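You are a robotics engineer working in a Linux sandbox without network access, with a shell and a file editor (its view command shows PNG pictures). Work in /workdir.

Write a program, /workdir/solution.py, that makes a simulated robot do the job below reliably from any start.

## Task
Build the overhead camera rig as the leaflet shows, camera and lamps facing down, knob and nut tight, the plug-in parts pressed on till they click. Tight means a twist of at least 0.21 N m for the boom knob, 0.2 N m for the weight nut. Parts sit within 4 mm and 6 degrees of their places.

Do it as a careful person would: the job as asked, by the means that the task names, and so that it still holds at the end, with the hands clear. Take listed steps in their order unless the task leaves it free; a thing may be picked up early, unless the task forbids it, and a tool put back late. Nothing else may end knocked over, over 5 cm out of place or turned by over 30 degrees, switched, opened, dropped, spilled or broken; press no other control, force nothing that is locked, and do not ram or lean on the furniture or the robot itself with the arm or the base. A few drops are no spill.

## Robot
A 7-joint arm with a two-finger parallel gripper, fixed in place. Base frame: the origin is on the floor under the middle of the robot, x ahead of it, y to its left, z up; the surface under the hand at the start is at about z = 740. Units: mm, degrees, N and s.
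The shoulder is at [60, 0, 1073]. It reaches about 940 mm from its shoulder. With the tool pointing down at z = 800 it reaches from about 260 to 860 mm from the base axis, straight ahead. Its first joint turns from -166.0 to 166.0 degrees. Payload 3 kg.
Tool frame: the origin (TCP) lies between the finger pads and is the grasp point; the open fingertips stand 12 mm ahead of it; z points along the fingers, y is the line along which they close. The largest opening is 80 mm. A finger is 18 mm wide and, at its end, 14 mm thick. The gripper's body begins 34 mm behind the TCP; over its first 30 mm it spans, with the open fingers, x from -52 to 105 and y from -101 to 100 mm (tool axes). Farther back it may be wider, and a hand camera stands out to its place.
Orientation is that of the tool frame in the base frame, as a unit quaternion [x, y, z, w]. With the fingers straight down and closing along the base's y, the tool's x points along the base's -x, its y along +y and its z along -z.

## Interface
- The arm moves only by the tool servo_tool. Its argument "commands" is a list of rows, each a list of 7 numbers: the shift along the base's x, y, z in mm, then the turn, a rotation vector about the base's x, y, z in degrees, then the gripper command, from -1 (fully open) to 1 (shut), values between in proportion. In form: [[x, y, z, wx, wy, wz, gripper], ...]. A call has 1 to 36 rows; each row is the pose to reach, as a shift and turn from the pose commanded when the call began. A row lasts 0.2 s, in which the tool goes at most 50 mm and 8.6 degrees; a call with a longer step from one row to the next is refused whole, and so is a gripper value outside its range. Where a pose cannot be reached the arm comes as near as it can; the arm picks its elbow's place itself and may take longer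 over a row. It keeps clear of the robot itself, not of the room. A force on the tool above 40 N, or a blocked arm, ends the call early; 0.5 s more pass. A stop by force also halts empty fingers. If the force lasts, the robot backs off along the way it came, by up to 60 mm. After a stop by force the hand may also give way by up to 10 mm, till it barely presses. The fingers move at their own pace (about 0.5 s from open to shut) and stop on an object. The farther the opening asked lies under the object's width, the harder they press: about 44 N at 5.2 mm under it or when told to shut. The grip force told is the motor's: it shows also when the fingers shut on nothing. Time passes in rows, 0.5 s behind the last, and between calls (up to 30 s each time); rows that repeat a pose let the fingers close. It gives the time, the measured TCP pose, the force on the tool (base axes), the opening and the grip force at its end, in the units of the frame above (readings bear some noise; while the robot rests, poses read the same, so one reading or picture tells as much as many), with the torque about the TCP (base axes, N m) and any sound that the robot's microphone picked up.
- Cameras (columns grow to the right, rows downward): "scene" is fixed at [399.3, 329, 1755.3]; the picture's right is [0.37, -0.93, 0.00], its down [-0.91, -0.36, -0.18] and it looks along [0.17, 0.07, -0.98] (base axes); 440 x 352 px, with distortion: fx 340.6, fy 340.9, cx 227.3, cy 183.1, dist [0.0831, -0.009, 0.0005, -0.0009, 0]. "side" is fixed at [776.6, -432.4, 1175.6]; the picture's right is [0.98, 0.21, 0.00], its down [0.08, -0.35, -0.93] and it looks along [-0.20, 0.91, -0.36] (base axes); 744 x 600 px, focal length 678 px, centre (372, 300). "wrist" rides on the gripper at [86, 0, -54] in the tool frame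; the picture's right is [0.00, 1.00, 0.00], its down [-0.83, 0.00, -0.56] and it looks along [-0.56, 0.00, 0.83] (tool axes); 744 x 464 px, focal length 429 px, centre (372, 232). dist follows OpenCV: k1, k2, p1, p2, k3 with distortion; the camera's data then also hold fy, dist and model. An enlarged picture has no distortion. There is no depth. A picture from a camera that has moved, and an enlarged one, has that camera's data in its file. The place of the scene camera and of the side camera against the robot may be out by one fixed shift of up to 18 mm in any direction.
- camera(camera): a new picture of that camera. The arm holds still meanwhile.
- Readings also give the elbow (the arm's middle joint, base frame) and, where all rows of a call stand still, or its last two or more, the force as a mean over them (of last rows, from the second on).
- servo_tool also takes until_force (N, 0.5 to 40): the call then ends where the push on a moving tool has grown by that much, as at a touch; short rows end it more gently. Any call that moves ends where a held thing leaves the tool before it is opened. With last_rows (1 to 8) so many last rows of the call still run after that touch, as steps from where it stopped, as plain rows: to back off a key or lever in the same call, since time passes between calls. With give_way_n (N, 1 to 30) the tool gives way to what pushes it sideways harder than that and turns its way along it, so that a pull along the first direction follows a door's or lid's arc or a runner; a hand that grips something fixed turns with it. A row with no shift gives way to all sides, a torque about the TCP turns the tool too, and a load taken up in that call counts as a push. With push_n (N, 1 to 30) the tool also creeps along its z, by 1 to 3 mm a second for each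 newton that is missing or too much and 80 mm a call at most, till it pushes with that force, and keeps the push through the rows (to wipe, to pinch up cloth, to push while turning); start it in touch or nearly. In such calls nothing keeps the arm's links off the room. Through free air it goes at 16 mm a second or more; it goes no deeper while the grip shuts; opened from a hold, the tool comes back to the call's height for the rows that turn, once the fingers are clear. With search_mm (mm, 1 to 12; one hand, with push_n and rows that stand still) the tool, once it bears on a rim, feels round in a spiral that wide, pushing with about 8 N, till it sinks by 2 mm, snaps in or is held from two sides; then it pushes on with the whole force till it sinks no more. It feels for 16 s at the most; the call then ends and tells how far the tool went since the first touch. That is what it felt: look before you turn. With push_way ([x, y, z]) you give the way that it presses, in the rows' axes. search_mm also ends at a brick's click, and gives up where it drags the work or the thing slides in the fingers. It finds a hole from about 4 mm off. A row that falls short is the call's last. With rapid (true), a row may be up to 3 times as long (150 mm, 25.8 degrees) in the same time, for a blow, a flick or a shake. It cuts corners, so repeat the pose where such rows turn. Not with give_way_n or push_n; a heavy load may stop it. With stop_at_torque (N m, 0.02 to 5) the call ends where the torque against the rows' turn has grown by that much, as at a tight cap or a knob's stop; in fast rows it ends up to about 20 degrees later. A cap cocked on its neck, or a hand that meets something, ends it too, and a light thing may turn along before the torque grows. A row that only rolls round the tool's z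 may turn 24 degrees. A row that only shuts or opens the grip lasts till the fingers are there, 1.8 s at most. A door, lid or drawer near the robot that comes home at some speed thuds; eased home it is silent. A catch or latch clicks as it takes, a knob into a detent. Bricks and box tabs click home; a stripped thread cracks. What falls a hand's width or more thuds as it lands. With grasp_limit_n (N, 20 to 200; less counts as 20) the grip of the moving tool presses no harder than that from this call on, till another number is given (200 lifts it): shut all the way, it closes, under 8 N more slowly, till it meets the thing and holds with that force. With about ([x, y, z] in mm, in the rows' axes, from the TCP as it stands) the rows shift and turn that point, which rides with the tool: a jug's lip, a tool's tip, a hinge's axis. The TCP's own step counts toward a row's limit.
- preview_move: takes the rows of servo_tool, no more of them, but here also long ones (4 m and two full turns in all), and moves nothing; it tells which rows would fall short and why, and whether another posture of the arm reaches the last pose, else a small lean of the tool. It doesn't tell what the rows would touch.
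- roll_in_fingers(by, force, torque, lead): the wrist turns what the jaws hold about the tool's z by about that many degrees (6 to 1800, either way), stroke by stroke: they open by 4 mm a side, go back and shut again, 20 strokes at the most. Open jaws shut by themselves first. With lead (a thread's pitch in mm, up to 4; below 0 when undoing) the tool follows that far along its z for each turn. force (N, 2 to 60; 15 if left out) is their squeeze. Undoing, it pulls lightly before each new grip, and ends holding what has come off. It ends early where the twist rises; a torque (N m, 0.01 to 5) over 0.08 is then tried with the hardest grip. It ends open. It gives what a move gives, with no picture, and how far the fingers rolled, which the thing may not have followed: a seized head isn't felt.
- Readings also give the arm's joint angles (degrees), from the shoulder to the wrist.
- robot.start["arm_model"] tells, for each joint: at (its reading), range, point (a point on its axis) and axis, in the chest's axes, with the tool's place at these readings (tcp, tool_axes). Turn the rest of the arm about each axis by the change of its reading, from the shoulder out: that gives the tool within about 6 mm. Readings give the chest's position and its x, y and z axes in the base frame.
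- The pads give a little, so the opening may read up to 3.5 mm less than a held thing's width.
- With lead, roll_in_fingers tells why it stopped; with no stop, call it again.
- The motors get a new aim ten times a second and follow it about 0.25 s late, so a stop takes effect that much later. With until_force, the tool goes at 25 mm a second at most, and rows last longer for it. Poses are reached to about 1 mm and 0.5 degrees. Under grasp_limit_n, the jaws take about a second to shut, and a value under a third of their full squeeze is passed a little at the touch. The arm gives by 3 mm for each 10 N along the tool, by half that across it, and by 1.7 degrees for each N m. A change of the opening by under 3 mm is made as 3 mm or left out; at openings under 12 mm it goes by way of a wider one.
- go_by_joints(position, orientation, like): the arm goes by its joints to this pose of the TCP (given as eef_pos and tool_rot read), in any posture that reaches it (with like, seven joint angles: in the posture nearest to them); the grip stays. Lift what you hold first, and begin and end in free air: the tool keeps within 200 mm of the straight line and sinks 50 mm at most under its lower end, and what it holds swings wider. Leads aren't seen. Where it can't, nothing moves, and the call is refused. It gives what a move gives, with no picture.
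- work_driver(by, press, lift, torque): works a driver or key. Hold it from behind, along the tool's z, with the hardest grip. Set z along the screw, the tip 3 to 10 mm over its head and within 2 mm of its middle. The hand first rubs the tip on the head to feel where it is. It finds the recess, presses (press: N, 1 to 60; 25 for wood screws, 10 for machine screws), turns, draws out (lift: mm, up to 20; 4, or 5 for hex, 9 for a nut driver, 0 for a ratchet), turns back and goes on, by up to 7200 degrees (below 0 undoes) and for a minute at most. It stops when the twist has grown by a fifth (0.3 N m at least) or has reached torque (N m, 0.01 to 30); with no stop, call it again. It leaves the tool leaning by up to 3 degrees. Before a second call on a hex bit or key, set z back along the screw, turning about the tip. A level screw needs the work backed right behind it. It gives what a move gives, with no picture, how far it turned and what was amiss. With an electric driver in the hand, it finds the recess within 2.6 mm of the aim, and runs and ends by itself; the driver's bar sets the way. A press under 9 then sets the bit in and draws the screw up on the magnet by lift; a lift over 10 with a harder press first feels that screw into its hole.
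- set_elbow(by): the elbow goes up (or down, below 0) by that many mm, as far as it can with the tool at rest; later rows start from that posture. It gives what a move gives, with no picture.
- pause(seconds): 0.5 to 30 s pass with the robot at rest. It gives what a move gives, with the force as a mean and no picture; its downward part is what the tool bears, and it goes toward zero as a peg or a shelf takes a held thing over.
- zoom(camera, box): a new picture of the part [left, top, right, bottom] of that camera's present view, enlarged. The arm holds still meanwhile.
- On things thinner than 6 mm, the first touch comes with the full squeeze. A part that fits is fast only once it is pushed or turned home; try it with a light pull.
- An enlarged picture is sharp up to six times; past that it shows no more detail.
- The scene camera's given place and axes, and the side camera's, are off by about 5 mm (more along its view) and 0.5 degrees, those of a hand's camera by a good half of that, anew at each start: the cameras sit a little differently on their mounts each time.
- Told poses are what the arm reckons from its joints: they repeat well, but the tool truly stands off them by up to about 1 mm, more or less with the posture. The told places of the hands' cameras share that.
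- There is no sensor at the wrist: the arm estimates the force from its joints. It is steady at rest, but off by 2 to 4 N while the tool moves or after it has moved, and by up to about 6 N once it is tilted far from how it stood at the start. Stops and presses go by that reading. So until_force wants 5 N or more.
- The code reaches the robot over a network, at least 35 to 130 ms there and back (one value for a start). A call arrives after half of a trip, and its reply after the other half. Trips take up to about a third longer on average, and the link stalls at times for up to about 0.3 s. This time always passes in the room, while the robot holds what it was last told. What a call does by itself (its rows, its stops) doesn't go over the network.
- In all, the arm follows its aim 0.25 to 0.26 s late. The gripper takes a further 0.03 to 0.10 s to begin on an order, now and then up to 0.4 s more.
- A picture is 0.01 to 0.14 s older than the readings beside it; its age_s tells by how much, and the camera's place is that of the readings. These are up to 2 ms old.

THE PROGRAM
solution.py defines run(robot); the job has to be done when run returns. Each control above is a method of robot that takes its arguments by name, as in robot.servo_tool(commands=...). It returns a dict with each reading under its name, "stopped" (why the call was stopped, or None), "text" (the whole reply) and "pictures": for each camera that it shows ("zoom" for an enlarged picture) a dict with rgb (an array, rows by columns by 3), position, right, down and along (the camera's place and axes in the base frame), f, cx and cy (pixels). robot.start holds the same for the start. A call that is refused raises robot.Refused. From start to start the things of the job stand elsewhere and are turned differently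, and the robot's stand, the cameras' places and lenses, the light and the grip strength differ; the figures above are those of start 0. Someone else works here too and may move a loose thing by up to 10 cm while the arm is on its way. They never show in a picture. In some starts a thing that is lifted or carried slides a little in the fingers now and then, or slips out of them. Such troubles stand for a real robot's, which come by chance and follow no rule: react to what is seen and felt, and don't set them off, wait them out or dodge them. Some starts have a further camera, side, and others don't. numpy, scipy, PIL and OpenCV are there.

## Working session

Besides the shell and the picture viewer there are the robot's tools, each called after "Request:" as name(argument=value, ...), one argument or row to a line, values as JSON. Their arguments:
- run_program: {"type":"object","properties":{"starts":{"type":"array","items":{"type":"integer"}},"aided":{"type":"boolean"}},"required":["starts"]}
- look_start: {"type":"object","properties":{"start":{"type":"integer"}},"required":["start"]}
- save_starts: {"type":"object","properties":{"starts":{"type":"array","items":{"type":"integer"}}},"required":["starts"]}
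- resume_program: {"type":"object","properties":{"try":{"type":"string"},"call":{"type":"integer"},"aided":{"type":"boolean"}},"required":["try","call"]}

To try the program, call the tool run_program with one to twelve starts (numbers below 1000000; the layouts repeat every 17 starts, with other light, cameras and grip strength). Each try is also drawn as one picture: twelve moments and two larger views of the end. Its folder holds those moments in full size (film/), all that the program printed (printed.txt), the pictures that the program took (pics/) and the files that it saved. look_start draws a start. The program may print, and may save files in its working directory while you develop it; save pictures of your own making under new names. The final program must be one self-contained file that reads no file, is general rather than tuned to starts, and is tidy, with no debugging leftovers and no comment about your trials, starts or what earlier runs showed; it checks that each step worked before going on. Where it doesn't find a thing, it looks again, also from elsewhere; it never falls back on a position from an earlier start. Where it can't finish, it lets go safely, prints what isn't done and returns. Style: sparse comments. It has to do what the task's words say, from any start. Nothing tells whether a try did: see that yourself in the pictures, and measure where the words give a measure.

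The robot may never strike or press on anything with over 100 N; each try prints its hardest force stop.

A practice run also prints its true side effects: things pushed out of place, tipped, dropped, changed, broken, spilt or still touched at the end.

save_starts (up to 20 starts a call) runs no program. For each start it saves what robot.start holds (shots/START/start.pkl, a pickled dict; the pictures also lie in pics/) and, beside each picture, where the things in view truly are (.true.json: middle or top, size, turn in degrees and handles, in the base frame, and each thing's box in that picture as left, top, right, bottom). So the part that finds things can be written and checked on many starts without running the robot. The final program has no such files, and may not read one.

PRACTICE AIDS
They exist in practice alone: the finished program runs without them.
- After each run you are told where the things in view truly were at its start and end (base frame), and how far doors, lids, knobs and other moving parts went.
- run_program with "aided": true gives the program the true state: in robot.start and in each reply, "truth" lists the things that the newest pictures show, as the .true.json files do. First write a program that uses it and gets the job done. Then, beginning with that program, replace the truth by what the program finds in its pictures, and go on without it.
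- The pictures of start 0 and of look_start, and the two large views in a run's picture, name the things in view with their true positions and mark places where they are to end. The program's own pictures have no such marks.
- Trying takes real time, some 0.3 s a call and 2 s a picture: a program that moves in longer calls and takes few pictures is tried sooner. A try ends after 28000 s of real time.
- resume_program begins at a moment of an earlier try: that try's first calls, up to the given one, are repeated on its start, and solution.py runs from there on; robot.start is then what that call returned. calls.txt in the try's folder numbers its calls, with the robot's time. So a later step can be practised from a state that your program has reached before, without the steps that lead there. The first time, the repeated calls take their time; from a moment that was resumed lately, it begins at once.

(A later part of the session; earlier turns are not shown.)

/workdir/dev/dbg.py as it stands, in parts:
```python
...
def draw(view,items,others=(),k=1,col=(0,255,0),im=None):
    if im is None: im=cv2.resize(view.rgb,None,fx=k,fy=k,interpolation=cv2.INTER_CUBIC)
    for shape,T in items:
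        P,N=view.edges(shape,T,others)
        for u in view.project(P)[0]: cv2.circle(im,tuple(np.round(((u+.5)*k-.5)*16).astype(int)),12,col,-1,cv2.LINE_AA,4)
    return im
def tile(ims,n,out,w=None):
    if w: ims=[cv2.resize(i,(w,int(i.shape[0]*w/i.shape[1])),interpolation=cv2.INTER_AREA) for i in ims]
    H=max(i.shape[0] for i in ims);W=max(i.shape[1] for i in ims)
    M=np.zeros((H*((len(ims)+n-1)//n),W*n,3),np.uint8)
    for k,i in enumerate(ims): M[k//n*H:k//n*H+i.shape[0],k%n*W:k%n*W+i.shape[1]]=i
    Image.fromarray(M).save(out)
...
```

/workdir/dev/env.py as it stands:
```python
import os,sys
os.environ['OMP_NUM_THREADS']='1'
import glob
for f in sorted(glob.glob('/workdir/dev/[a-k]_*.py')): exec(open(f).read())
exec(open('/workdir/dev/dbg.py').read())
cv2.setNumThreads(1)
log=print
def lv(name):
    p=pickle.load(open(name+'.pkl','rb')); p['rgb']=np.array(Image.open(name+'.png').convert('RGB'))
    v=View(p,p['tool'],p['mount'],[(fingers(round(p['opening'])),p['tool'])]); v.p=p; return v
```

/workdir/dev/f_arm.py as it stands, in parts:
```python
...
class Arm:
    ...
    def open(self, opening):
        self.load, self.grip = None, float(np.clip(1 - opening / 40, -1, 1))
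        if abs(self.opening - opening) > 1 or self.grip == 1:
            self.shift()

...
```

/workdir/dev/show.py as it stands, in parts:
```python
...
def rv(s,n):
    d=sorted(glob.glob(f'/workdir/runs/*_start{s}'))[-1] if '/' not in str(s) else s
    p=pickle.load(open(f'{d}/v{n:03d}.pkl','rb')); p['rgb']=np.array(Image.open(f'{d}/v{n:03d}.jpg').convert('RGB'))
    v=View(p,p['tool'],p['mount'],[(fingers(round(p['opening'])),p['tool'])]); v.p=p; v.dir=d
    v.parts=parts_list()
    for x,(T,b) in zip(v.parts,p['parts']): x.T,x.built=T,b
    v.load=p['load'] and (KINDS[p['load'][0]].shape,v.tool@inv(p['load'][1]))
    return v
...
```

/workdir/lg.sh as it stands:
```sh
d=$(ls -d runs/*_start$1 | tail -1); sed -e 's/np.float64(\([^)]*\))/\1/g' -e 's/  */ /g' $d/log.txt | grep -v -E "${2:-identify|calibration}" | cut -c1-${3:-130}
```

Request:
run_program(
  starts=[85,90,91,98,99,100,87,89],
)

```text
start 85: the program ran to its end; ended at 627 s after 409 calls; force stops 0; side effects: none; picture: runs/024_start85/film.png
truly, at the start (base frame, mm): rig base middle [610.0, 363.0, 761.0], turned -45.0 degrees; boom arm middle [815.0, 332.0, 768.0], turned -47.0 degrees; counterweight middle [401.0, 604.0, 745.0], turned -43.0 degrees; counterweight middle [596.0, 619.0, 745.0], turned -94.0 degrees; counterweight middle [702.0, 201.0, 745.0], turned -93.0 degrees; small camera middle [683.0, 458.0, 761.0], turned 56.0 degrees; puck lamp middle [410.0, 464.0, 755.0], turned -26.0 degrees; puck lamp middle [442.0, 530.0, 755.0], turned -100.0 degrees; thick pole middle [555.0, 556.0, 753.0], turned 142.0 degrees; thin pole middle [516.0, 488.0, 796.0], turned -12.0 degrees; boom knob middle [803.0, 169.0, 749.0], turned 68.0 degrees; weight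 nut middle [399.0, 327.0, 748.0], turned -81.0 degrees; camera battery middle [493.0, 228.0, 749.0], turned -137.0 degrees; plug-in microphone middle [474.0, 290.0, 750.0], turned -137.0 degrees; foam windshield middle [612.0, 190.0, 755.0], turned -76.0 degrees
truly, at the end (base frame, mm): rig base middle [610.0, 363.0, 761.0], turned -45.0 degrees; boom arm middle [640.0, 392.0, 953.0], turned 45.0 degrees; counterweight middle [401.0, 604.0, 745.0], turned -43.0 degrees; counterweight middle [596.0, 619.0, 745.0], turned -94.0 degrees; counterweight middle [561.0, 313.0, 944.0], turned -102.0 degrees; small camera middle [683.0, 458.0, 761.0], turned 56.0 degrees; puck lamp middle [410.0, 464.0, 755.0], turned -26.0 degrees; puck lamp middle [442.0, 530.0, 755.0], turned -100.0 degrees; thick pole middle [610.0, 363.0, 813.0], turned -45.0 degrees; thin pole middle [610.0, 363.0, 902.0], turned -135.0 degrees; boom knob middle [803.0, 169.0, 749.0], turned 68.0 degrees; weight nut middle [399.0, 327.0, 748.0], turned -81.0 degrees; camera battery middle [493.0, 228.0, 749.0], turned -137.0 degrees; plug-in microphone middle [654.0, 407.0, 963.0], turned -69.0 degrees; foam windshield middle [654.0, 407.0, 984.0], turned -75.0 degrees
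Not done: boom knob, counterweight, counterweight, weight nut, camera, battery, lamp, lamp

start 90: the program ran to its end; ended at 495 s after 336 calls; force stops 0; side effects: none; picture: runs/024_start90/film.png
truly, at the start (base frame, mm): rig base middle [765.0, -23.0, 761.0], turned -68.0 degrees; boom arm middle [755.0, -262.0, 768.0], turned -90.0 degrees; counterweight middle [618.0, 19.0, 745.0], turned -132.0 degrees; counterweight middle [364.0, 44.0, 745.0], turned 17.0 degrees; counterweight middle [553.0, 98.0, 745.0], turned 92.0 degrees; small camera middle [584.0, -72.0, 761.0], turned 129.0 degrees; puck lamp middle [713.0, 179.0, 755.0], turned -27.0 degrees; puck lamp middle [835.0, 138.0, 755.0], turned -173.0 degrees; thick pole middle [531.0, 219.0, 753.0], turned -164.0 degrees; thin pole middle [705.0, 116.0, 796.0], turned -69.0 degrees; boom knob middle [541.0, -235.0, 749.0], turned 119.0 degrees; weight nut middle [640.0, 108.0, 748.0], turned 91.0 degrees; camera battery middle [516.0, -374.0, 749.0], turned -178.0 degrees; plug-in microphone middle [460.0, -83.0, 750.0], turned 51.0 degrees; foam windshield middle [662.0, -491.0, 755.0], turned -147.0 degrees
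truly, at the end (base frame, mm): rig base middle [765.0, -24.0, 761.0], turned -69.0 degrees; boom arm middle [779.0, -63.0, 953.0], turned -70.0 degrees; counterweight middle [741.0, 42.0, 944.0], turned -175.0 degrees; counterweight middle [364.0, 44.0, 745.0], turned 17.0 degrees; counterweight middle [553.0, 98.0, 745.0], turned 92.0 degrees; small camera middle [584.0, -72.0, 761.0], turned 129.0 degrees; puck lamp middle [713.0, 179.0, 755.0], turned -27.0 degrees; puck lamp middle [835.0, 138.0, 755.0], turned -173.0 degrees; thick pole middle [765.0, -24.0, 813.0], turned -159.0 degrees; thin pole middle [765.0, -24.0, 902.0], turned -69.0 degrees; boom knob middle [541.0, -235.0, 749.0], turned 119.0 degrees; weight nut middle [640.0, 108.0, 748.0], turned 91.0 degrees; camera battery middle [516.0, -374.0, 749.0], turned -178.0 degrees; plug-in microphone middle [786.0, -82.0, 963.0], turned -143.0 degrees; foam windshield middle [786.0, -82.0, 984.0], turned -34.0 degrees
Not done: boom knob, counterweight, counterweight, weight nut, camera, battery, lamp, lamp

start 91: the program ran to its end; ended at 542 s after 353 calls; force stops 0; side effects: none; picture: runs/024_start91/film.png
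truly, at the start (base frame, mm): rig base middle [638.0, -175.0, 761.0], turned -90.0 degrees; boom arm middle [777.0, -326.0, 768.0], turned -88.0 degrees; counterweight middle [762.0, 13.0, 745.0], turned -77.0 degrees; counterweight middle [464.0, 142.0, 745.0], turned -161.0 degrees; counterweight middle [687.0, 68.0, 745.0], turned -158.0 degrees; small camera middle [656.0, -13.0, 761.0], turned -43.0 degrees; puck lamp middle [470.0, -17.0, 755.0], turned -12.0 degrees; puck lamp middle [582.0, 42.0, 755.0], turned 4.0 degrees; thick pole middle [400.0, -126.0, 753.0], turned -3.0 degrees; thin pole middle [744.0, 103.0, 796.0], turned -78.0 degrees; boom knob middle [634.0, -462.0, 749.0], turned 46.0 degrees; weight nut middle [539.0, -120.0, 748.0], turned 143.0 degrees; camera battery middle [454.0, -258.0, 749.0], turned -169.0 degrees; plug-in microphone middle [538.0, -392.0, 750.0], turned 128.0 degrees; foam windshield middle [650.0, -552.0, 755.0], turned 5.0 degrees
truly, at the end (base frame, mm): rig base middle [638.0, -175.0, 761.0], turned -90.0 degrees; boom arm middle [680.0, -173.0, 953.0], turned 3.0 degrees; counterweight middle [569.0, -177.0, 944.0], turned 31.0 degrees; counterweight middle [464.0, 142.0, 745.0], turned -161.0 degrees; counterweight middle [687.0, 68.0, 745.0], turned -158.0 degrees; small camera middle [656.0, -13.0, 761.0], turned -43.0 degrees; puck lamp middle [470.0, -17.0, 755.0], turned -12.0 degrees; puck lamp middle [582.0, 42.0, 755.0], turned 4.0 degrees; thick pole middle [638.0, -175.0, 813.0], turned -89.0 degrees; thin pole middle [638.0, -175.0, 902.0], turned -89.0 degrees; boom knob middle [634.0, -462.0, 749.0], turned 46.0 degrees; weight nut middle [539.0, -120.0, 748.0], turned 143.0 degrees; camera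 battery middle [454.0, -258.0, 749.0], turned -169.0 degrees; plug-in microphone middle [700.0, -172.0, 963.0], turned -95.0 degrees; foam windshield middle [700.0, -172.0, 984.0], turned 56.0 degrees
Not done: boom knob, counterweight, counterweight, weight nut, camera, battery, lamp, lamp

start 98: the program ran to its end; ended at 548 s after 343 calls; force stops 0; side effects: none; picture: runs/024_start98/film.png
truly, at the start (base frame, mm): rig base middle [638.0, -225.0, 761.0], turned -90.0 degrees; boom arm middle [758.0, -352.0, 768.0], turned -90.0 degrees; counterweight middle [757.0, -169.0, 745.0], turned -93.0 degrees; counterweight middle [819.0, 18.0, 745.0], turned -26.0 degrees; counterweight middle [451.0, 68.0, 745.0], turned -114.0 degrees; small camera middle [465.0, -254.0, 761.0], turned 164.0 degrees; puck lamp middle [690.0, -87.0, 755.0], turned -112.0 degrees; puck lamp middle [433.0, -174.0, 755.0], turned -28.0 degrees; thick pole middle [675.0, 41.0, 753.0], turned 135.0 degrees; thin pole middle [756.0, 44.0, 796.0], turned -92.0 degrees; boom knob middle [561.0, -356.0, 749.0], turned 12.0 degrees; weight nut middle [594.0, -94.0, 748.0], turned 121.0 degrees; camera battery middle [544.0, -93.0, 749.0], turned 101.0 degrees; plug-in microphone middle [703.0, -593.0, 750.0], turned 135.0 degrees; foam windshield middle [491.0, -179.0, 755.0], turned 172.0 degrees
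truly, at the end (base frame, mm): rig base middle [638.0, -225.0, 761.0], turned -90.0 degrees; boom arm middle [680.0, -224.0, 953.0], turned 1.0 degrees; counterweight middle [757.0, -169.0, 745.0], turned -93.0 degrees; counterweight middle [569.0, -227.0, 944.0], turned -36.0 degrees; counterweight middle [451.0, 68.0, 745.0], turned -114.0 degrees; small camera middle [465.0, -254.0, 761.0], turned 164.0 degrees; puck lamp middle [690.0, -87.0, 755.0], turned -112.0 degrees; puck lamp middle [433.0, -174.0, 755.0], turned -28.0 degrees; thick pole middle [638.0, -225.0, 813.0], turned -89.0 degrees; thin pole middle [638.0, -225.0, 902.0], turned -89.0 degrees; boom knob middle [561.0, -356.0, 749.0], turned 12.0 degrees; weight nut middle [594.0, -94.0, 748.0], turned 121.0 degrees; camera battery middle [544.0, -93.0, 749.0], turned 101.0 degrees; plug-in microphone middle [700.0, -224.0, 963.0], turned -88.0 degrees; foam windshield middle [700.0, -224.0, 984.0], turned 151.0 degrees
Not done: boom knob, counterweight, counterweight, weight nut, camera, battery, lamp, lamp

start 99: the program ran to its end; ended at 589 s after 351 calls; force stops 0; side effects: none; picture: runs/024_start99/film.png
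truly, at the start (base frame, mm): rig base middle [576.0, -210.0, 761.0], turned -13.0 degrees; boom arm middle [758.0, -302.0, 768.0], turned -90.0 degrees; counterweight middle [788.0, -110.0, 745.0], turned 155.0 degrees; counterweight middle [440.0, 68.0, 745.0], turned 30.0 degrees; counterweight middle [425.0, -68.0, 745.0], turned 165.0 degrees; small camera middle [538.0, -71.0, 761.0], turned 13.0 degrees; puck lamp middle [696.0, -111.0, 755.0], turned 5.0 degrees; puck lamp middle [583.0, 36.0, 755.0], turned 71.0 degrees; thick pole middle [853.0, 103.0, 753.0], turned 140.0 degrees; thin pole middle [652.0, 59.0, 796.0], turned -128.0 degrees; boom knob middle [638.0, -498.0, 749.0], turned -38.0 degrees; weight nut middle [826.0, -31.0, 748.0], turned -7.0 degrees; camera battery middle [478.0, -413.0, 749.0], turned 47.0 degrees; plug-in microphone middle [559.0, -418.0, 750.0], turned 163.0 degrees; foam windshield middle [809.0, -467.0, 755.0], turned 105.0 degrees
truly, at the end (base frame, mm): rig base middle [577.0, -210.0, 761.0], turned -13.0 degrees; boom arm middle [536.0, -200.0, 953.0], turned 167.0 degrees; counterweight middle [788.0, -110.0, 745.0], turned 155.0 degrees; counterweight middle [440.0, 68.0, 745.0], turned 30.0 degrees; counterweight middle [644.0, -226.0, 944.0], turned 79.0 degrees; small camera middle [538.0, -71.0, 761.0], turned 13.0 degrees; puck lamp middle [696.0, -111.0, 755.0], turned 5.0 degrees; puck lamp middle [583.0, 36.0, 755.0], turned 71.0 degrees; thick pole middle [577.0, -210.0, 813.0], turned -13.0 degrees; thin pole middle [576.0, -210.0, 902.0], turned 167.0 degrees; boom knob middle [638.0, -498.0, 749.0], turned -38.0 degrees; weight nut middle [826.0, -31.0, 748.0], turned -7.0 degrees; camera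 battery middle [478.0, -413.0, 749.0], turned 47.0 degrees; plug-in microphone middle [516.0, -196.0, 963.0], turned -89.0 degrees; foam windshield middle [573.0, -288.0, 759.0], turned -52.0 degrees
Stopped: the hand can't get at the windshield.
Not done: boom knob, counterweight, counterweight, weight nut, camera, battery, lamp, lamp, windshield

start 100: the program ran to its end; ended at 524 s after 341 calls; force stops 0; side effects: none; picture: runs/024_start100/film.png
truly, at the start (base frame, mm): rig base middle [638.0, -75.0, 761.0], turned -90.0 degrees; boom arm middle [758.0, -202.0, 768.0], turned -90.0 degrees; counterweight middle [567.0, 40.0, 745.0], turned 58.0 degrees; counterweight middle [490.0, 60.0, 745.0], turned -79.0 degrees; counterweight middle [790.0, 50.0, 745.0], turned -165.0 degrees; small camera middle [451.0, -163.0, 761.0], turned -74.0 degrees; puck lamp middle [604.0, 132.0, 755.0], turned -33.0 degrees; puck lamp middle [738.0, 147.0, 755.0], turned -34.0 degrees; thick pole middle [702.0, 24.0, 753.0], turned 131.0 degrees; thin pole middle [687.0, 248.0, 796.0], turned -92.0 degrees; boom knob middle [690.0, -420.0, 749.0], turned 9.0 degrees; weight nut middle [533.0, -145.0, 748.0], turned 105.0 degrees; camera battery middle [476.0, -31.0, 749.0], turned 53.0 degrees; plug-in microphone middle [586.0, -257.0, 750.0], turned -34.0 degrees; foam windshield middle [792.0, -361.0, 755.0], turned -7.0 degrees
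truly, at the end (base frame, mm): rig base middle [638.0, -75.0, 761.0], turned -90.0 degrees; boom arm middle [680.0, -75.0, 953.0], turned 0.0 degrees; counterweight middle [568.0, -75.0, 944.0], turned -166.0 degrees; counterweight middle [490.0, 60.0, 745.0], turned -79.0 degrees; counterweight middle [790.0, 50.0, 745.0], turned -165.0 degrees; small camera middle [451.0, -163.0, 761.0], turned -74.0 degrees; puck lamp middle [604.0, 132.0, 755.0], turned -33.0 degrees; puck lamp middle [738.0, 147.0, 755.0], turned -34.0 degrees; thick pole middle [638.0, -75.0, 813.0], turned -90.0 degrees; thin pole middle [638.0, -75.0, 902.0], turned 0.0 degrees; boom knob middle [690.0, -420.0, 749.0], turned 9.0 degrees; weight nut middle [533.0, -145.0, 748.0], turned 105.0 degrees; camera battery middle [476.0, -31.0, 749.0], turned 53.0 degrees; plug-in microphone middle [700.0, -75.0, 963.0], turned -72.0 degrees; foam windshield middle [700.0, -75.0, 984.0], turned 12.0 degrees
Not done: boom knob, counterweight, counterweight, weight nut, camera, battery, lamp, lamp

start 87: the program ran to its end; ended at 532 s after 348 calls; force stops 0; side effects: none; picture: runs/024_start87/film.png
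truly, at the start (base frame, mm): rig base middle [638.0, -125.0, 761.0], turned -90.0 degrees; boom arm middle [758.0, -252.0, 768.0], turned -90.0 degrees; counterweight middle [622.0, -336.0, 745.0], turned 76.0 degrees; counterweight middle [702.0, -3.0, 745.0], turned 15.0 degrees; counterweight middle [783.0, 28.0, 745.0], turned -11.0 degrees; small camera middle [410.0, -385.0, 761.0], turned -18.0 degrees; puck lamp middle [605.0, -12.0, 755.0], turned 35.0 degrees; puck lamp middle [537.0, 163.0, 755.0], turned 64.0 degrees; thick pole middle [532.0, -73.0, 753.0], turned 83.0 degrees; thin pole middle [868.0, 105.0, 796.0], turned -92.0 degrees; boom knob middle [677.0, 109.0, 749.0], turned -116.0 degrees; weight nut middle [545.0, 57.0, 748.0], turned 34.0 degrees; camera battery middle [804.0, -82.0, 749.0], turned 123.0 degrees; plug-in microphone middle [561.0, -271.0, 750.0], turned 14.0 degrees; foam windshield middle [514.0, -409.0, 755.0], turned 153.0 degrees
truly, at the end (base frame, mm): rig base middle [638.0, -125.0, 761.0], turned -90.0 degrees; boom arm middle [596.0, -127.0, 953.0], turned -178.0 degrees; counterweight middle [622.0, -336.0, 745.0], turned 76.0 degrees; counterweight middle [707.0, -123.0, 944.0], turned -62.0 degrees; counterweight middle [783.0, 28.0, 745.0], turned -11.0 degrees; small camera middle [410.0, -385.0, 761.0], turned -18.0 degrees; puck lamp middle [605.0, -12.0, 755.0], turned 35.0 degrees; puck lamp middle [537.0, 163.0, 755.0], turned 64.0 degrees; thick pole middle [638.0, -125.0, 813.0], turned -90.0 degrees; thin pole middle [638.0, -125.0, 902.0], turned -90.0 degrees; boom knob middle [677.0, 109.0, 749.0], turned -116.0 degrees; weight nut middle [545.0, 57.0, 748.0], turned 34.0 degrees; camera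 battery middle [804.0, -82.0, 749.0], turned 123.0 degrees; plug-in microphone middle [576.0, -127.0, 963.0], turned -99.0 degrees; foam windshield middle [576.0, -127.0, 984.0], turned 7.0 degrees
Not done: boom knob, counterweight, counterweight, weight nut, camera, battery, lamp, lamp

start 89: the program ran to its end; ended at 566 s after 339 calls; force stops 0; side effects: none; picture: runs/024_start89/film.png
truly, at the start (base frame, mm): rig base middle [626.0, -128.0, 761.0], turned -91.0 degrees; boom arm middle [766.0, -260.0, 768.0], turned -91.0 degrees; counterweight middle [462.0, -72.0, 745.0], turned 123.0 degrees; counterweight middle [454.0, 23.0, 745.0], turned -17.0 degrees; counterweight middle [610.0, 7.0, 745.0], turned -135.0 degrees; small camera middle [670.0, -476.0, 761.0], turned 96.0 degrees; puck lamp middle [536.0, 62.0, 755.0], turned -100.0 degrees; puck lamp middle [699.0, 125.0, 755.0], turned -5.0 degrees; thick pole middle [415.0, 126.0, 753.0], turned -44.0 degrees; thin pole middle [619.0, 130.0, 796.0], turned -63.0 degrees; boom knob middle [493.0, -142.0, 749.0], turned 93.0 degrees; weight nut middle [777.0, -50.0, 748.0], turned -4.0 degrees; camera battery middle [589.0, -246.0, 749.0], turned 80.0 degrees; plug-in microphone middle [558.0, -392.0, 750.0], turned 135.0 degrees; foam windshield middle [834.0, -425.0, 755.0], turned -26.0 degrees
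truly, at the end (base frame, mm): rig base middle [626.0, -128.0, 761.0], turned -91.0 degrees; boom arm middle [668.0, -129.0, 953.0], turned -1.0 degrees; counterweight middle [462.0, -72.0, 745.0], turned 123.0 degrees; counterweight middle [454.0, 23.0, 745.0], turned -17.0 degrees; counterweight middle [557.0, -127.0, 944.0], turned -66.0 degrees; small camera middle [670.0, -476.0, 761.0], turned 96.0 degrees; puck lamp middle [536.0, 62.0, 755.0], turned -100.0 degrees; puck lamp middle [699.0, 125.0, 755.0], turned -5.0 degrees; thick pole middle [626.0, -128.0, 813.0], turned -91.0 degrees; thin pole middle [626.0, -128.0, 902.0], turned 89.0 degrees; boom knob middle [493.0, -142.0, 749.0], turned 93.0 degrees; weight nut middle [777.0, -50.0, 748.0], turned -4.0 degrees; camera battery middle [589.0, -246.0, 749.0], turned 80.0 degrees; plug-in microphone middle [688.0, -129.0, 963.0], turned -67.0 degrees; foam windshield middle [766.0, -75.0, 754.0], turned 53.0 degrees
Stopped: the hand can't get at the windshield.
Not done: boom knob, counterweight, counterweight, weight nut, camera, battery, lamp, lamp, windshield
```

```bash
cd /workdir; for s in 85 90 91 98 99 100 87 89; do echo "== $s $(grep SQUASH runs/024_start$s/log.txt)"; sh lg.sh $s 'track|aim|examine|identify|gauge|fetch|judge|calib' 100 | sed -n '/grip windshield/,$p' | head -9 | cut -d' ' -f2-; done; echo; for s in 85 90 91 98 99 100 87 89; do sh lg.sh $s XX 100 | awk '/ grip /{k=$3} /felt|does not go|thud/{printf "%s:%s | ", k, $0} END{print ""}' | sed 's/[0-9]*|[0-9]* //g; s/ 0. \]/]/g'; done
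```

```text
== 85 54|8 SQUASH 5
grip windshield 28 23.4 2.6 [-0.8 1. 0. ]
press 8 [4.7 0. 8.6] [ 2.4 0.8 13. ] 
reply None snap
press 12 [1.2 1. 7.5] [ 3.2 0.9 -2.4] snap
press 31 [1.2 1. 7.5] [ 3.2 0.9 -2.4] snap
END cpu 70
== 90 51|8 SQUASH 14
grip windshield 28 17.4 22.7 [2.3 1.6 0.1]
travel off [1.5 0.2] [ -6.1 48.6 1.7 52.6 -1.2 79.1 -56.2] [ -7.3 48.7 3.9 52.3 -2.9 79.2 -55
press 8 [-1.1 -1.4 8. ] [ 0.7 0.1 12.2] 
reply None snap
press 12 [-1.1 0.1 4.8] [-0.2 0.1 -1.4] snap
press 31 [-1.1 0.1 4.8] [-0.2 0.1 -1.4] snap
END cpu 72
== 91 60|9 SQUASH 11
grip windshield 28 19.3 10.0 [-0.2 -0.6 0.4]
press 8 [-2.8 1.7 9.4] [ 0.2 -0.4 15.5] 
press 12 [-2.4 1.9 12.4] [ 0.3 -0.6 15.4] 
felt [1.2 1.9 0. ]
reply None snap
press 11 [ 0.1 -2. 9.4] [ 2.9 1. -1. ] snap
press 31 [ 0.1 -2. 9.4] [ 2.9 1. -1. ] snap
END cpu 60
== 98 63|9 SQUASH 5
grip windshield 28 23.8 2.9 [-2.1 -0.7 0.2]
reply None snap
press 8 [ 4.9 -0.4 4.5] [ 1.3 -0.7 -0.3] snap
press 31 [ 4.9 -0.4 4.5] [ 1.3 -0.7 -0.3] snap
END cpu 73
== 99 59|9 SQUASH 5
grip windshield 28 22.3 3.6 [0.8 1.1 1.5]
press 5 [ 0.2 0.7 -0.1] [ 0.2 0.1 -5.9] 
grip thick pole 27 26.9 39.1 [-0.6 1.1 0.1]
press 8 [-1.7 1.2 8.8] [ 1. -0.6 1.4] 
reply None snap
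press 31 [-4.9 2. 18.5] [ 0.9 -0.8 0.2] snap
grip thin pole 23 22.3 38.5 [0.2 0. 2.2]
press 8 [-2.6 1.3 9.4] [ 0.6 -0.6 2. ] 
reply None snap
== 100 58|9 SQUASH 11
grip windshield 28 18.9 13.7 [ 0.8 -0.9 1.1]
press 8 [ 3.5 -0.9 8.1] [ 2.7 0.2 10.9] 
reply None snap
press 12 [ 4. -1.1 9.2] [ 3.7 0.2 -2.6] snap
press 31 [ 4. -1.1 9.2] [ 3.7 0.2 -2.6] snap
END cpu 64
== 87 61|9 SQUASH 14
grip windshield 28 17.0 22.3 [-1.3 -0.7 0.4]
press 8 [-3.5 1.6 8.3] [-1.2 0.8 16.1] 
reply None snap
press 12 [-0. -2. 2.4] [-1.2 0. 1. ] snap
press 31 [-0. -2. 2.4] [-1.2 0. 1. ] snap
END cpu 75
== 89 56|9 SQUASH 5
grip windshield 28 23.0 0.0 [-0.3 0.6 0.6]
TROUBLE the fingers missed the windshield [ 830. -424. 759.] 42.0 0.0
reply stopped in row 2: the held thing left the tool; the commanded pose is now the measured 
grip windshield 28 22.6 0.4 [ 0.5 1.1 -0.4]
TROUBLE the fingers missed the windshield [ 830. -424. 759.] 41.8 0.1
reply stopped in row 2: the held thing left the tool; the commanded pose is now the measured 
grip windshield 28 22.4 2.8 [0.5 0.6 0.4]
reply None thud
TROUBLE the windshield slipped out of the fingers [ 739. -93. 1036.] 22.8 0.0


thick:felt [0.3 1.5] thin:felt [-1. -0.3] 
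thin:TROUBLE the thin pole does not go in [ 639. -175. 954.] 22.5 37.1 windshield:felt [1.2 1.9] 
thick:felt [-1. -0.3] thin:felt [-1. -0.3] 
boom:felt [0.3 1.5] 
microphone:felt [-1.5 1.8] 

windshield:reply None thud 
```

```bash
cd /workdir; for s in 85 90 91 100 87; do echo "== $s $(grep SQUASH runs/024_start$s/log.txt)"; sh lg.sh $s 'track|aim|identify|judge|calib|press|reply' 100 | sed -n '/fetch windshield/,$p' | head -7 ; done; sh lg.sh 91 'identify' 110 | sed -n '/fetch thin/,/judge thin/p' | head -30
```

```text
== 85 54|8 SQUASH 5
549|70 fetch windshield [(1.5, 0), (0.0, 0)] [ 0. 0. 14.9]
562|71 examine windshield 0.81 0.88 [46.] [0.3 0. ]
568|72 examine windshield 0.8 0.93 [93.] [0.1 0. ]
574|72 grip windshield 28 23.4 2.6 [-0.8 1. 0. ]
574|73 gauge 0.51 0.63 [-2.7 0.1 1.3] [-0.1 -0.9 -0. ]
584|76 gauge 0.39 0.45 [-0.1 0. -0. ] [-0. -0. -0.]
586|77 gauge 0.54 0.62 [ 1.6 -0.9 -1.3] [ 0.1 -2.5 0.2]
== 90 51|8 SQUASH 14
427|58 fetch windshield [(0.2, 0), (0.0, 0)] [ 0. 0. 19.8]
436|59 examine windshield 0.83 0.89 [53.] [2.1 0. ]
441|60 examine windshield 0.79 0.93 [100.] [0.1 0. ]
449|60 grip windshield 28 17.4 22.7 [2.3 1.6 0.1]
449|61 gauge 0.36 0.42 [-0. 0.2 0. ] [-0. -0.2 -0. ]
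458|62 travel off [1.5 0.2] [ -6.1 48.6 1.7 52.6 -1.2 79.1 -56.2] [ -7.3 48.7 3.9 52.3 -2.9 79.2 -55
461|64 gauge 0.33 0.41 [-1.3 -0. 2.2] [ 0. -9.8 0. ]
== 91 60|9 SQUASH 11
451|63 fetch windshield [(2.3, 15), (0.6, 15)] [-1.5 0. 16.5]
463|64 examine windshield 0.78 0.88 [51.] [0.7 0. ]
469|65 examine windshield 0.74 0.92 [93.] [0.3 0. ]
475|65 grip windshield 28 19.3 10.0 [-0.2 -0.6 0.4]
475|66 gauge 0.46 0.54 [-3.3 -0.1 2.6] [ 0. 2.2 -0. ]
483|69 gauge 0.39 0.45 [-0.3 -0.3 -0. ] [0. 0.1 0. ]
485|70 gauge 0.54 0.71 [ 1.1 0.9 -0.7] [-0.1 -6.1 -0.3]
== 100 58|9 SQUASH 11
451|59 fetch windshield [(2.3, 15), (0.6, 15)] [ 1.5 0. 16.5]
461|60 examine windshield 0.76 0.89 [50.] [0.3 0. ]
467|61 examine windshield 0.74 0.92 [94.] [0.1 0. ]
475|61 grip windshield 28 18.9 13.7 [ 0.8 -0.9 1.1]
475|62 gauge 0.43 0.51 [-1.9 -0. 1.1] [-0. -2.6 0. ]
483|65 gauge 0.34 0.4 [ 0.4 -0.1 0. ] [0. 0.1 0. ]
484|66 gauge 0.68 0.74 [ 0.9 -1. 0.1] [0. 0.1 0.1]
== 87 61|9 SQUASH 14
440|64 fetch windshield [(1.5, 0), (0.0, 0)] [ 0. 0. 14.9]
456|65 examine windshield 0.82 0.88 [49.] [0.4 0. ]
462|66 examine windshield 0.77 0.93 [101.] [0.2 0. ]
470|66 grip windshield 28 17.0 22.3 [-1.3 -0.7 0.4]
470|67 gauge 0.39 0.52 [-1.1 0.2 -0.5] [ 0. -3.4 0. ]
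488|70 gauge 0.47 0.53 [-0.3 -0. -0. ] [-0. -0.1 0. ]
492|71 gauge 0.7 0.76 [ 1. -0.6 0.1] [0. 0. 0.]
146|19 fetch thin pole [(0.0, 0), (0.0, 0)] [ 0. 0. 83.2]
154|20 examine thin pole 0.81 0.96 [114.] [1.1 0.9]
158|21 examine thin pole 0.79 0.94 [225.] [0.1 0.2]
166|21 grip thin pole 23 22.5 37.0 [ 1.2 -2.2 -0.1]
166|22 gauge 0.78 0.84 [ 0.2 0.9 -0.1] [-0.6 -0. 0.3]
172|25 gauge 0.63 0.69 [ 0.4 0. -0.2] [ 0.1 0.1 -0.1]
172|25 track 0.92 [0.5 0.2]
172|25 aim 0.82 [-0. -0.2 -0.4] [-0. 0. -0.]
174|26 gauge 0.69 0.75 [0.6 0. 0.3] [ 0.2 -0.3 -0.1]
186|26 press 8 [-0.8 -0.5 8.9] [-0.7 0.1 2.7] 
189|26 press 12 [-1.8 -0.2 12.7] [-0.6 0.1 2.6] 
228|26 TROUBLE the thin pole does not go in [ 639. -175. 954.] 22.5 37.1
234|29 gauge 0.71 0.77 [ 0. -0. 0.2] [-1. -0.4 0.1]
234|29 track 0.92 [0.4 0.1]
234|29 aim 0.81 [ 0. -0.1 -0.2] [-0.1 0.1 -0.1]
236|30 gauge 0.74 0.8 [-0. -0. 0.1] [-0.1 0.1 -0. ]
246|30 press 8 [-3. 1.6 8. ] [0.2 0.6 2. ] 
250|30 reply None snap
250|30 press 31 [-6.6 2.2 17.2] [-0.1 -0.1 1. ] snap
259|33 track 0.71 [0.6 0.1]
259|33 aim 0.84 [ 0. -0.1 -0.3] [-0. 0.1 -0.2]
259|33 judge thin pole 0.87 0.97 [ 0. -0.1 0.4] 0.3 True
```

```bash
cd /workdir; cat > /tmp/a.py <<'E'
__name__='x'; exec(open('/workdir/dev/show.py').read())
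ims=[]
for s,n in ((85,72),(85,73),(91,66),(87,67),(90,61),(90,64)):
    v=rv(s,n); it=v.load or v.parts[14].item
    im=draw(v,[it],col=(0,255,0),im=v.rgb.copy())[200:464,230:514]; ims.append(cv2.resize(im,None,fx=2,fy=2))
tile(ims,3,'/tmp/m.png',560)
E
python3 /tmp/a.py
```

```text
(no output)
```

View /tmp/m.png

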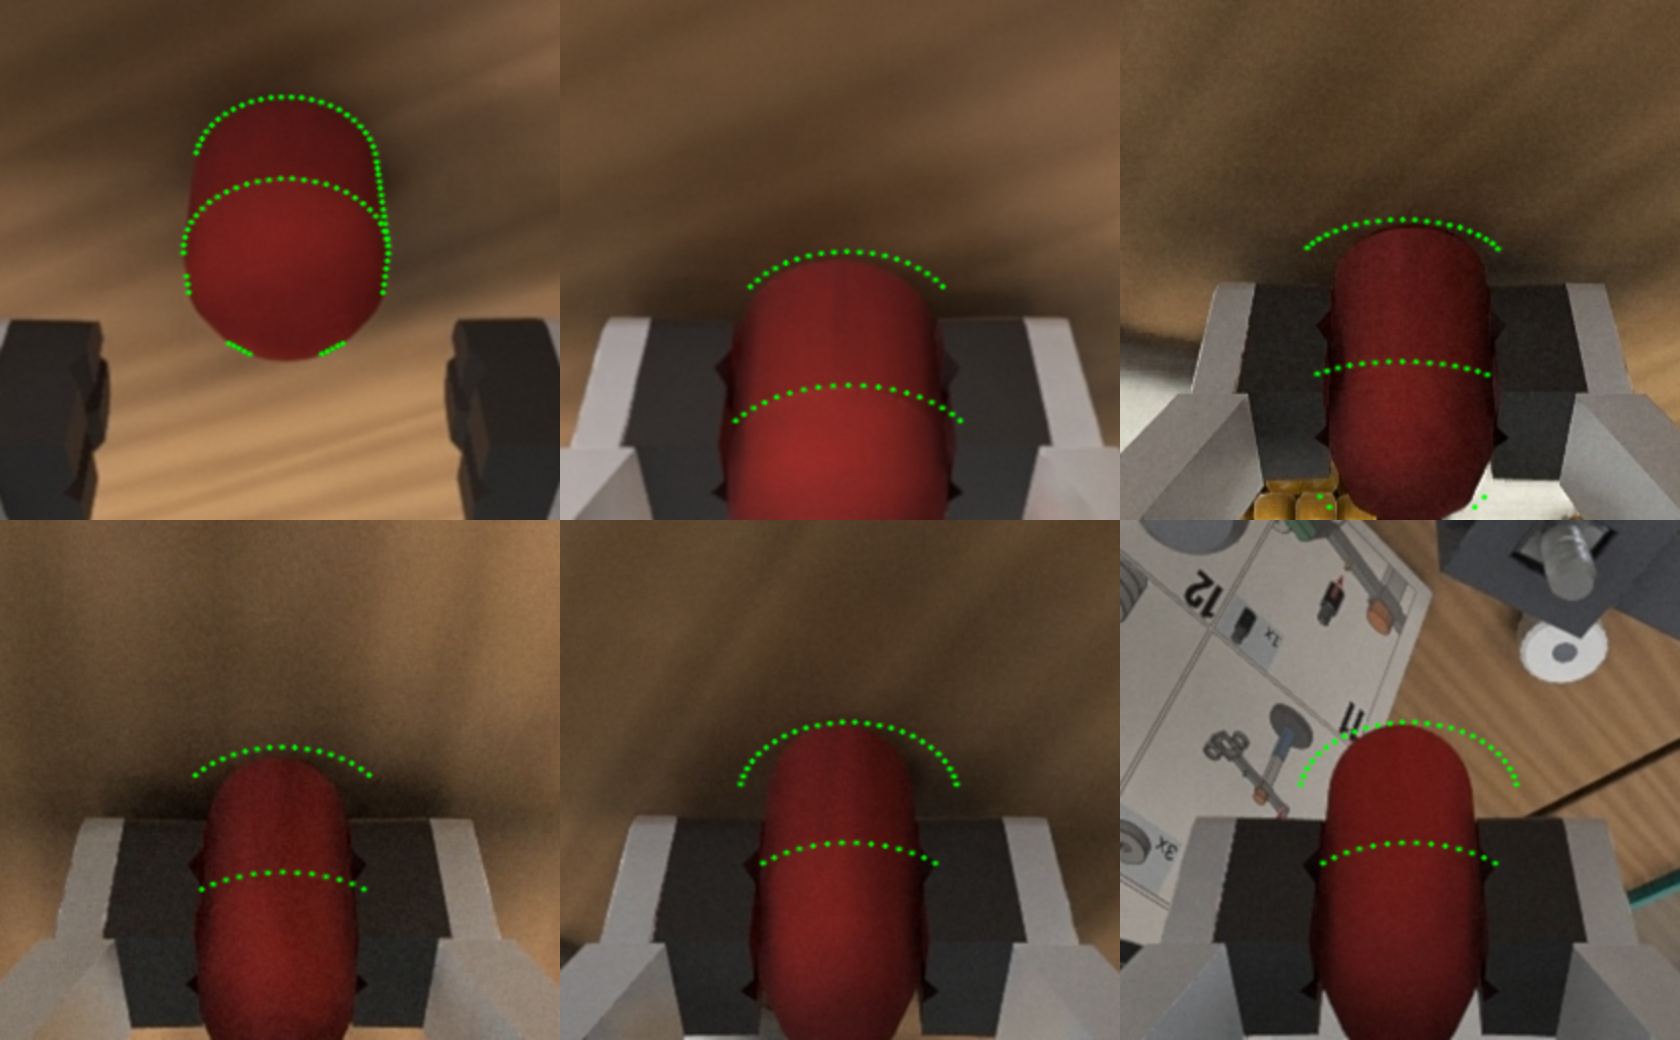

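```bash
cd /workdir; sh lg.sh 89 'track|aim|identify|judge|calib' 110 | sed -n '/fetch windshield/,$p' | head -24;  sh lg.sh 99 'track|aim|judge|calib' 110 | awk '/windshield/{p=3} p-->0' | head -40
```

```text
457|63 fetch windshield [(8.2, 45), (2.9, 45)] [ 4.5 0. 18.1]
465|64 examine windshield 0.92 0.87 [36.] [1.5 0. ]
472|65 examine windshield 0.93 0.92 [74.] [0.2 0. ]
479|65 reply stopped in row 3: the held thing left the tool; the commanded pose is now the measured one None
479|65 grip windshield 28 23.0 0.0 [-0.3 0.6 0.6]
480|65 TROUBLE the fingers missed the windshield [ 830. -424. 759.] 42.0 0.0
483|65 fetch windshield [(7.6, 45), (2.9, 45)] [ 4.5 0. 18.1]
486|66 examine windshield 0.93 0.87 [37.] [0.3 0. ]
492|67 examine windshield 0.96 0.93 [78.] [0. 0.]
499|67 reply stopped in row 2: the held thing left the tool; the commanded pose is now the measured one None
499|67 grip windshield 28 22.6 0.4 [ 0.5 1.1 -0.4]
500|67 TROUBLE the fingers missed the windshield [ 830. -424. 759.] 41.8 0.1
503|67 fetch windshield [(7.6, 45), (3.0, 45)] [ 4.5 0. 18.1]
506|68 examine windshield 0.91 0.87 [37.] [0.5 0. ]
512|69 examine windshield 0.94 0.93 [77.] [0.1 0. ]
520|69 reply stopped in row 2: the held thing left the tool; the commanded pose is now the measured one None
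520|69 grip windshield 28 22.4 2.8 [0.5 0.6 0.4]
520|70 gauge 0.47 0.57 [-12.1 0.2 10.6] [-0.1 0.6 -0.1]
531|71 reply None thud
531|71 TROUBLE the windshield slipped out of the fingers [ 739. -93. 1036.] 22.8 0.0
550|74 TROUBLE the hand can't get at the windshield [ 665. -182. 1024.] 39.8 0.0
550|74 TROUBLE the hand can't get at the windshield [ 665. -182. 1024.] 39.8 0.0
550|74 TROUBLE the hand can't get at the windshield [ 665. -182. 1024.] 39.8 0.0
550|74 TROUBLE the hand can't get at the windshield [ 665. -182. 1024.] 39.8 0.0
40|9 identify windshield [0.74]
40|9 identify counterweight [0.85, 0.79, 0.75, 0.44, 0.35]
40|9 identify lamp [0.67, 0.66, 0.22, 0.19]
59|9 site 8.3 [ 576.3 -209.3 740.6] [-1. 0.2 -0. ] 0.0 ['windshield']
59|9 SQUASH 5
59|9 aside windshield [ 383.2 -489.6 740.8] 1 [6.7, 2.8]
101|10 examine windshield 0.89 0.87 [37.] [2.3 0. ]
107|11 examine windshield 0.91 0.92 [77.] [0.2 0. ]
115|11 reply stopped in row 3: the held thing left the tool; the commanded pose is now the measured one None
115|11 grip windshield 28 22.3 3.6 [0.8 1.1 1.5]
115|12 gauge 0.55 0.65 [-5.4 0.3 6. ] [-0.1 1. -0.4]
133|13 gauge 0.45 0.58 [-9.3 0.2 10.4] [-0.1 -2. -0.3]
147|14 examine windshield 0.97 0.87 [46.] [1. 0.]
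147|14 fetch thick pole [(4.9, 45), (2.9, 45)] [-3.8 0. 67.8]
162|15 examine thick pole 0.88 0.9 [97.] [0.3 0.1]
520|64 fetch windshield [(1.5, 0), (0.0, 0)] [ 0. 0. 14.9]
532|65 examine windshield 0.84 0.88 [52.] [0.3 0. ]
538|66 examine windshield 0.83 0.93 [112.] [0.1 0. ]
546|66 grip windshield 28 23.5 2.4 [-0.1 -0.2 1.5]
546|67 gauge 0.49 0.57 [-3.2 0.2 0.9] [-0. -1.7 -0. ]
553|68 reply stopped in row 17: the held thing left the tool; the commanded pose is now the measured on thud
553|68 TROUBLE the windshield slipped out of the fingers [ 466. -311. 957.] 22.8 0.1
572|71 identify windshield [0.6, 0.5]
572|71 TROUBLE the hand can't get at the windshield [ 393. -339. 966.] 39.8 0.1
572|71 TROUBLE the hand can't get at the windshield [ 393. -339. 966.] 39.8 0.1
572|71 TROUBLE the hand can't get at the windshield [ 393. -339. 966.] 39.8 0.1
572|71 TROUBLE the hand can't get at the windshield [ 393. -339. 966.] 39.8 0.1
572|71 TROUBLE the hand can't get at the windshield [ 393. -339. 966.] 39.8 0.1
572|71 TROUBLE the hand can't get at the windshield [ 393. -339. 966.] 39.8 0.1
572|71 TROUBLE the hand can't get at the windshield [ 393. -339. 966.] 39.8 0.1
572|71 TROUBLE the hand can't get at the windshield [ 393. -339. 966.] 39.8 0.1
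589|72 END cpu 79
```

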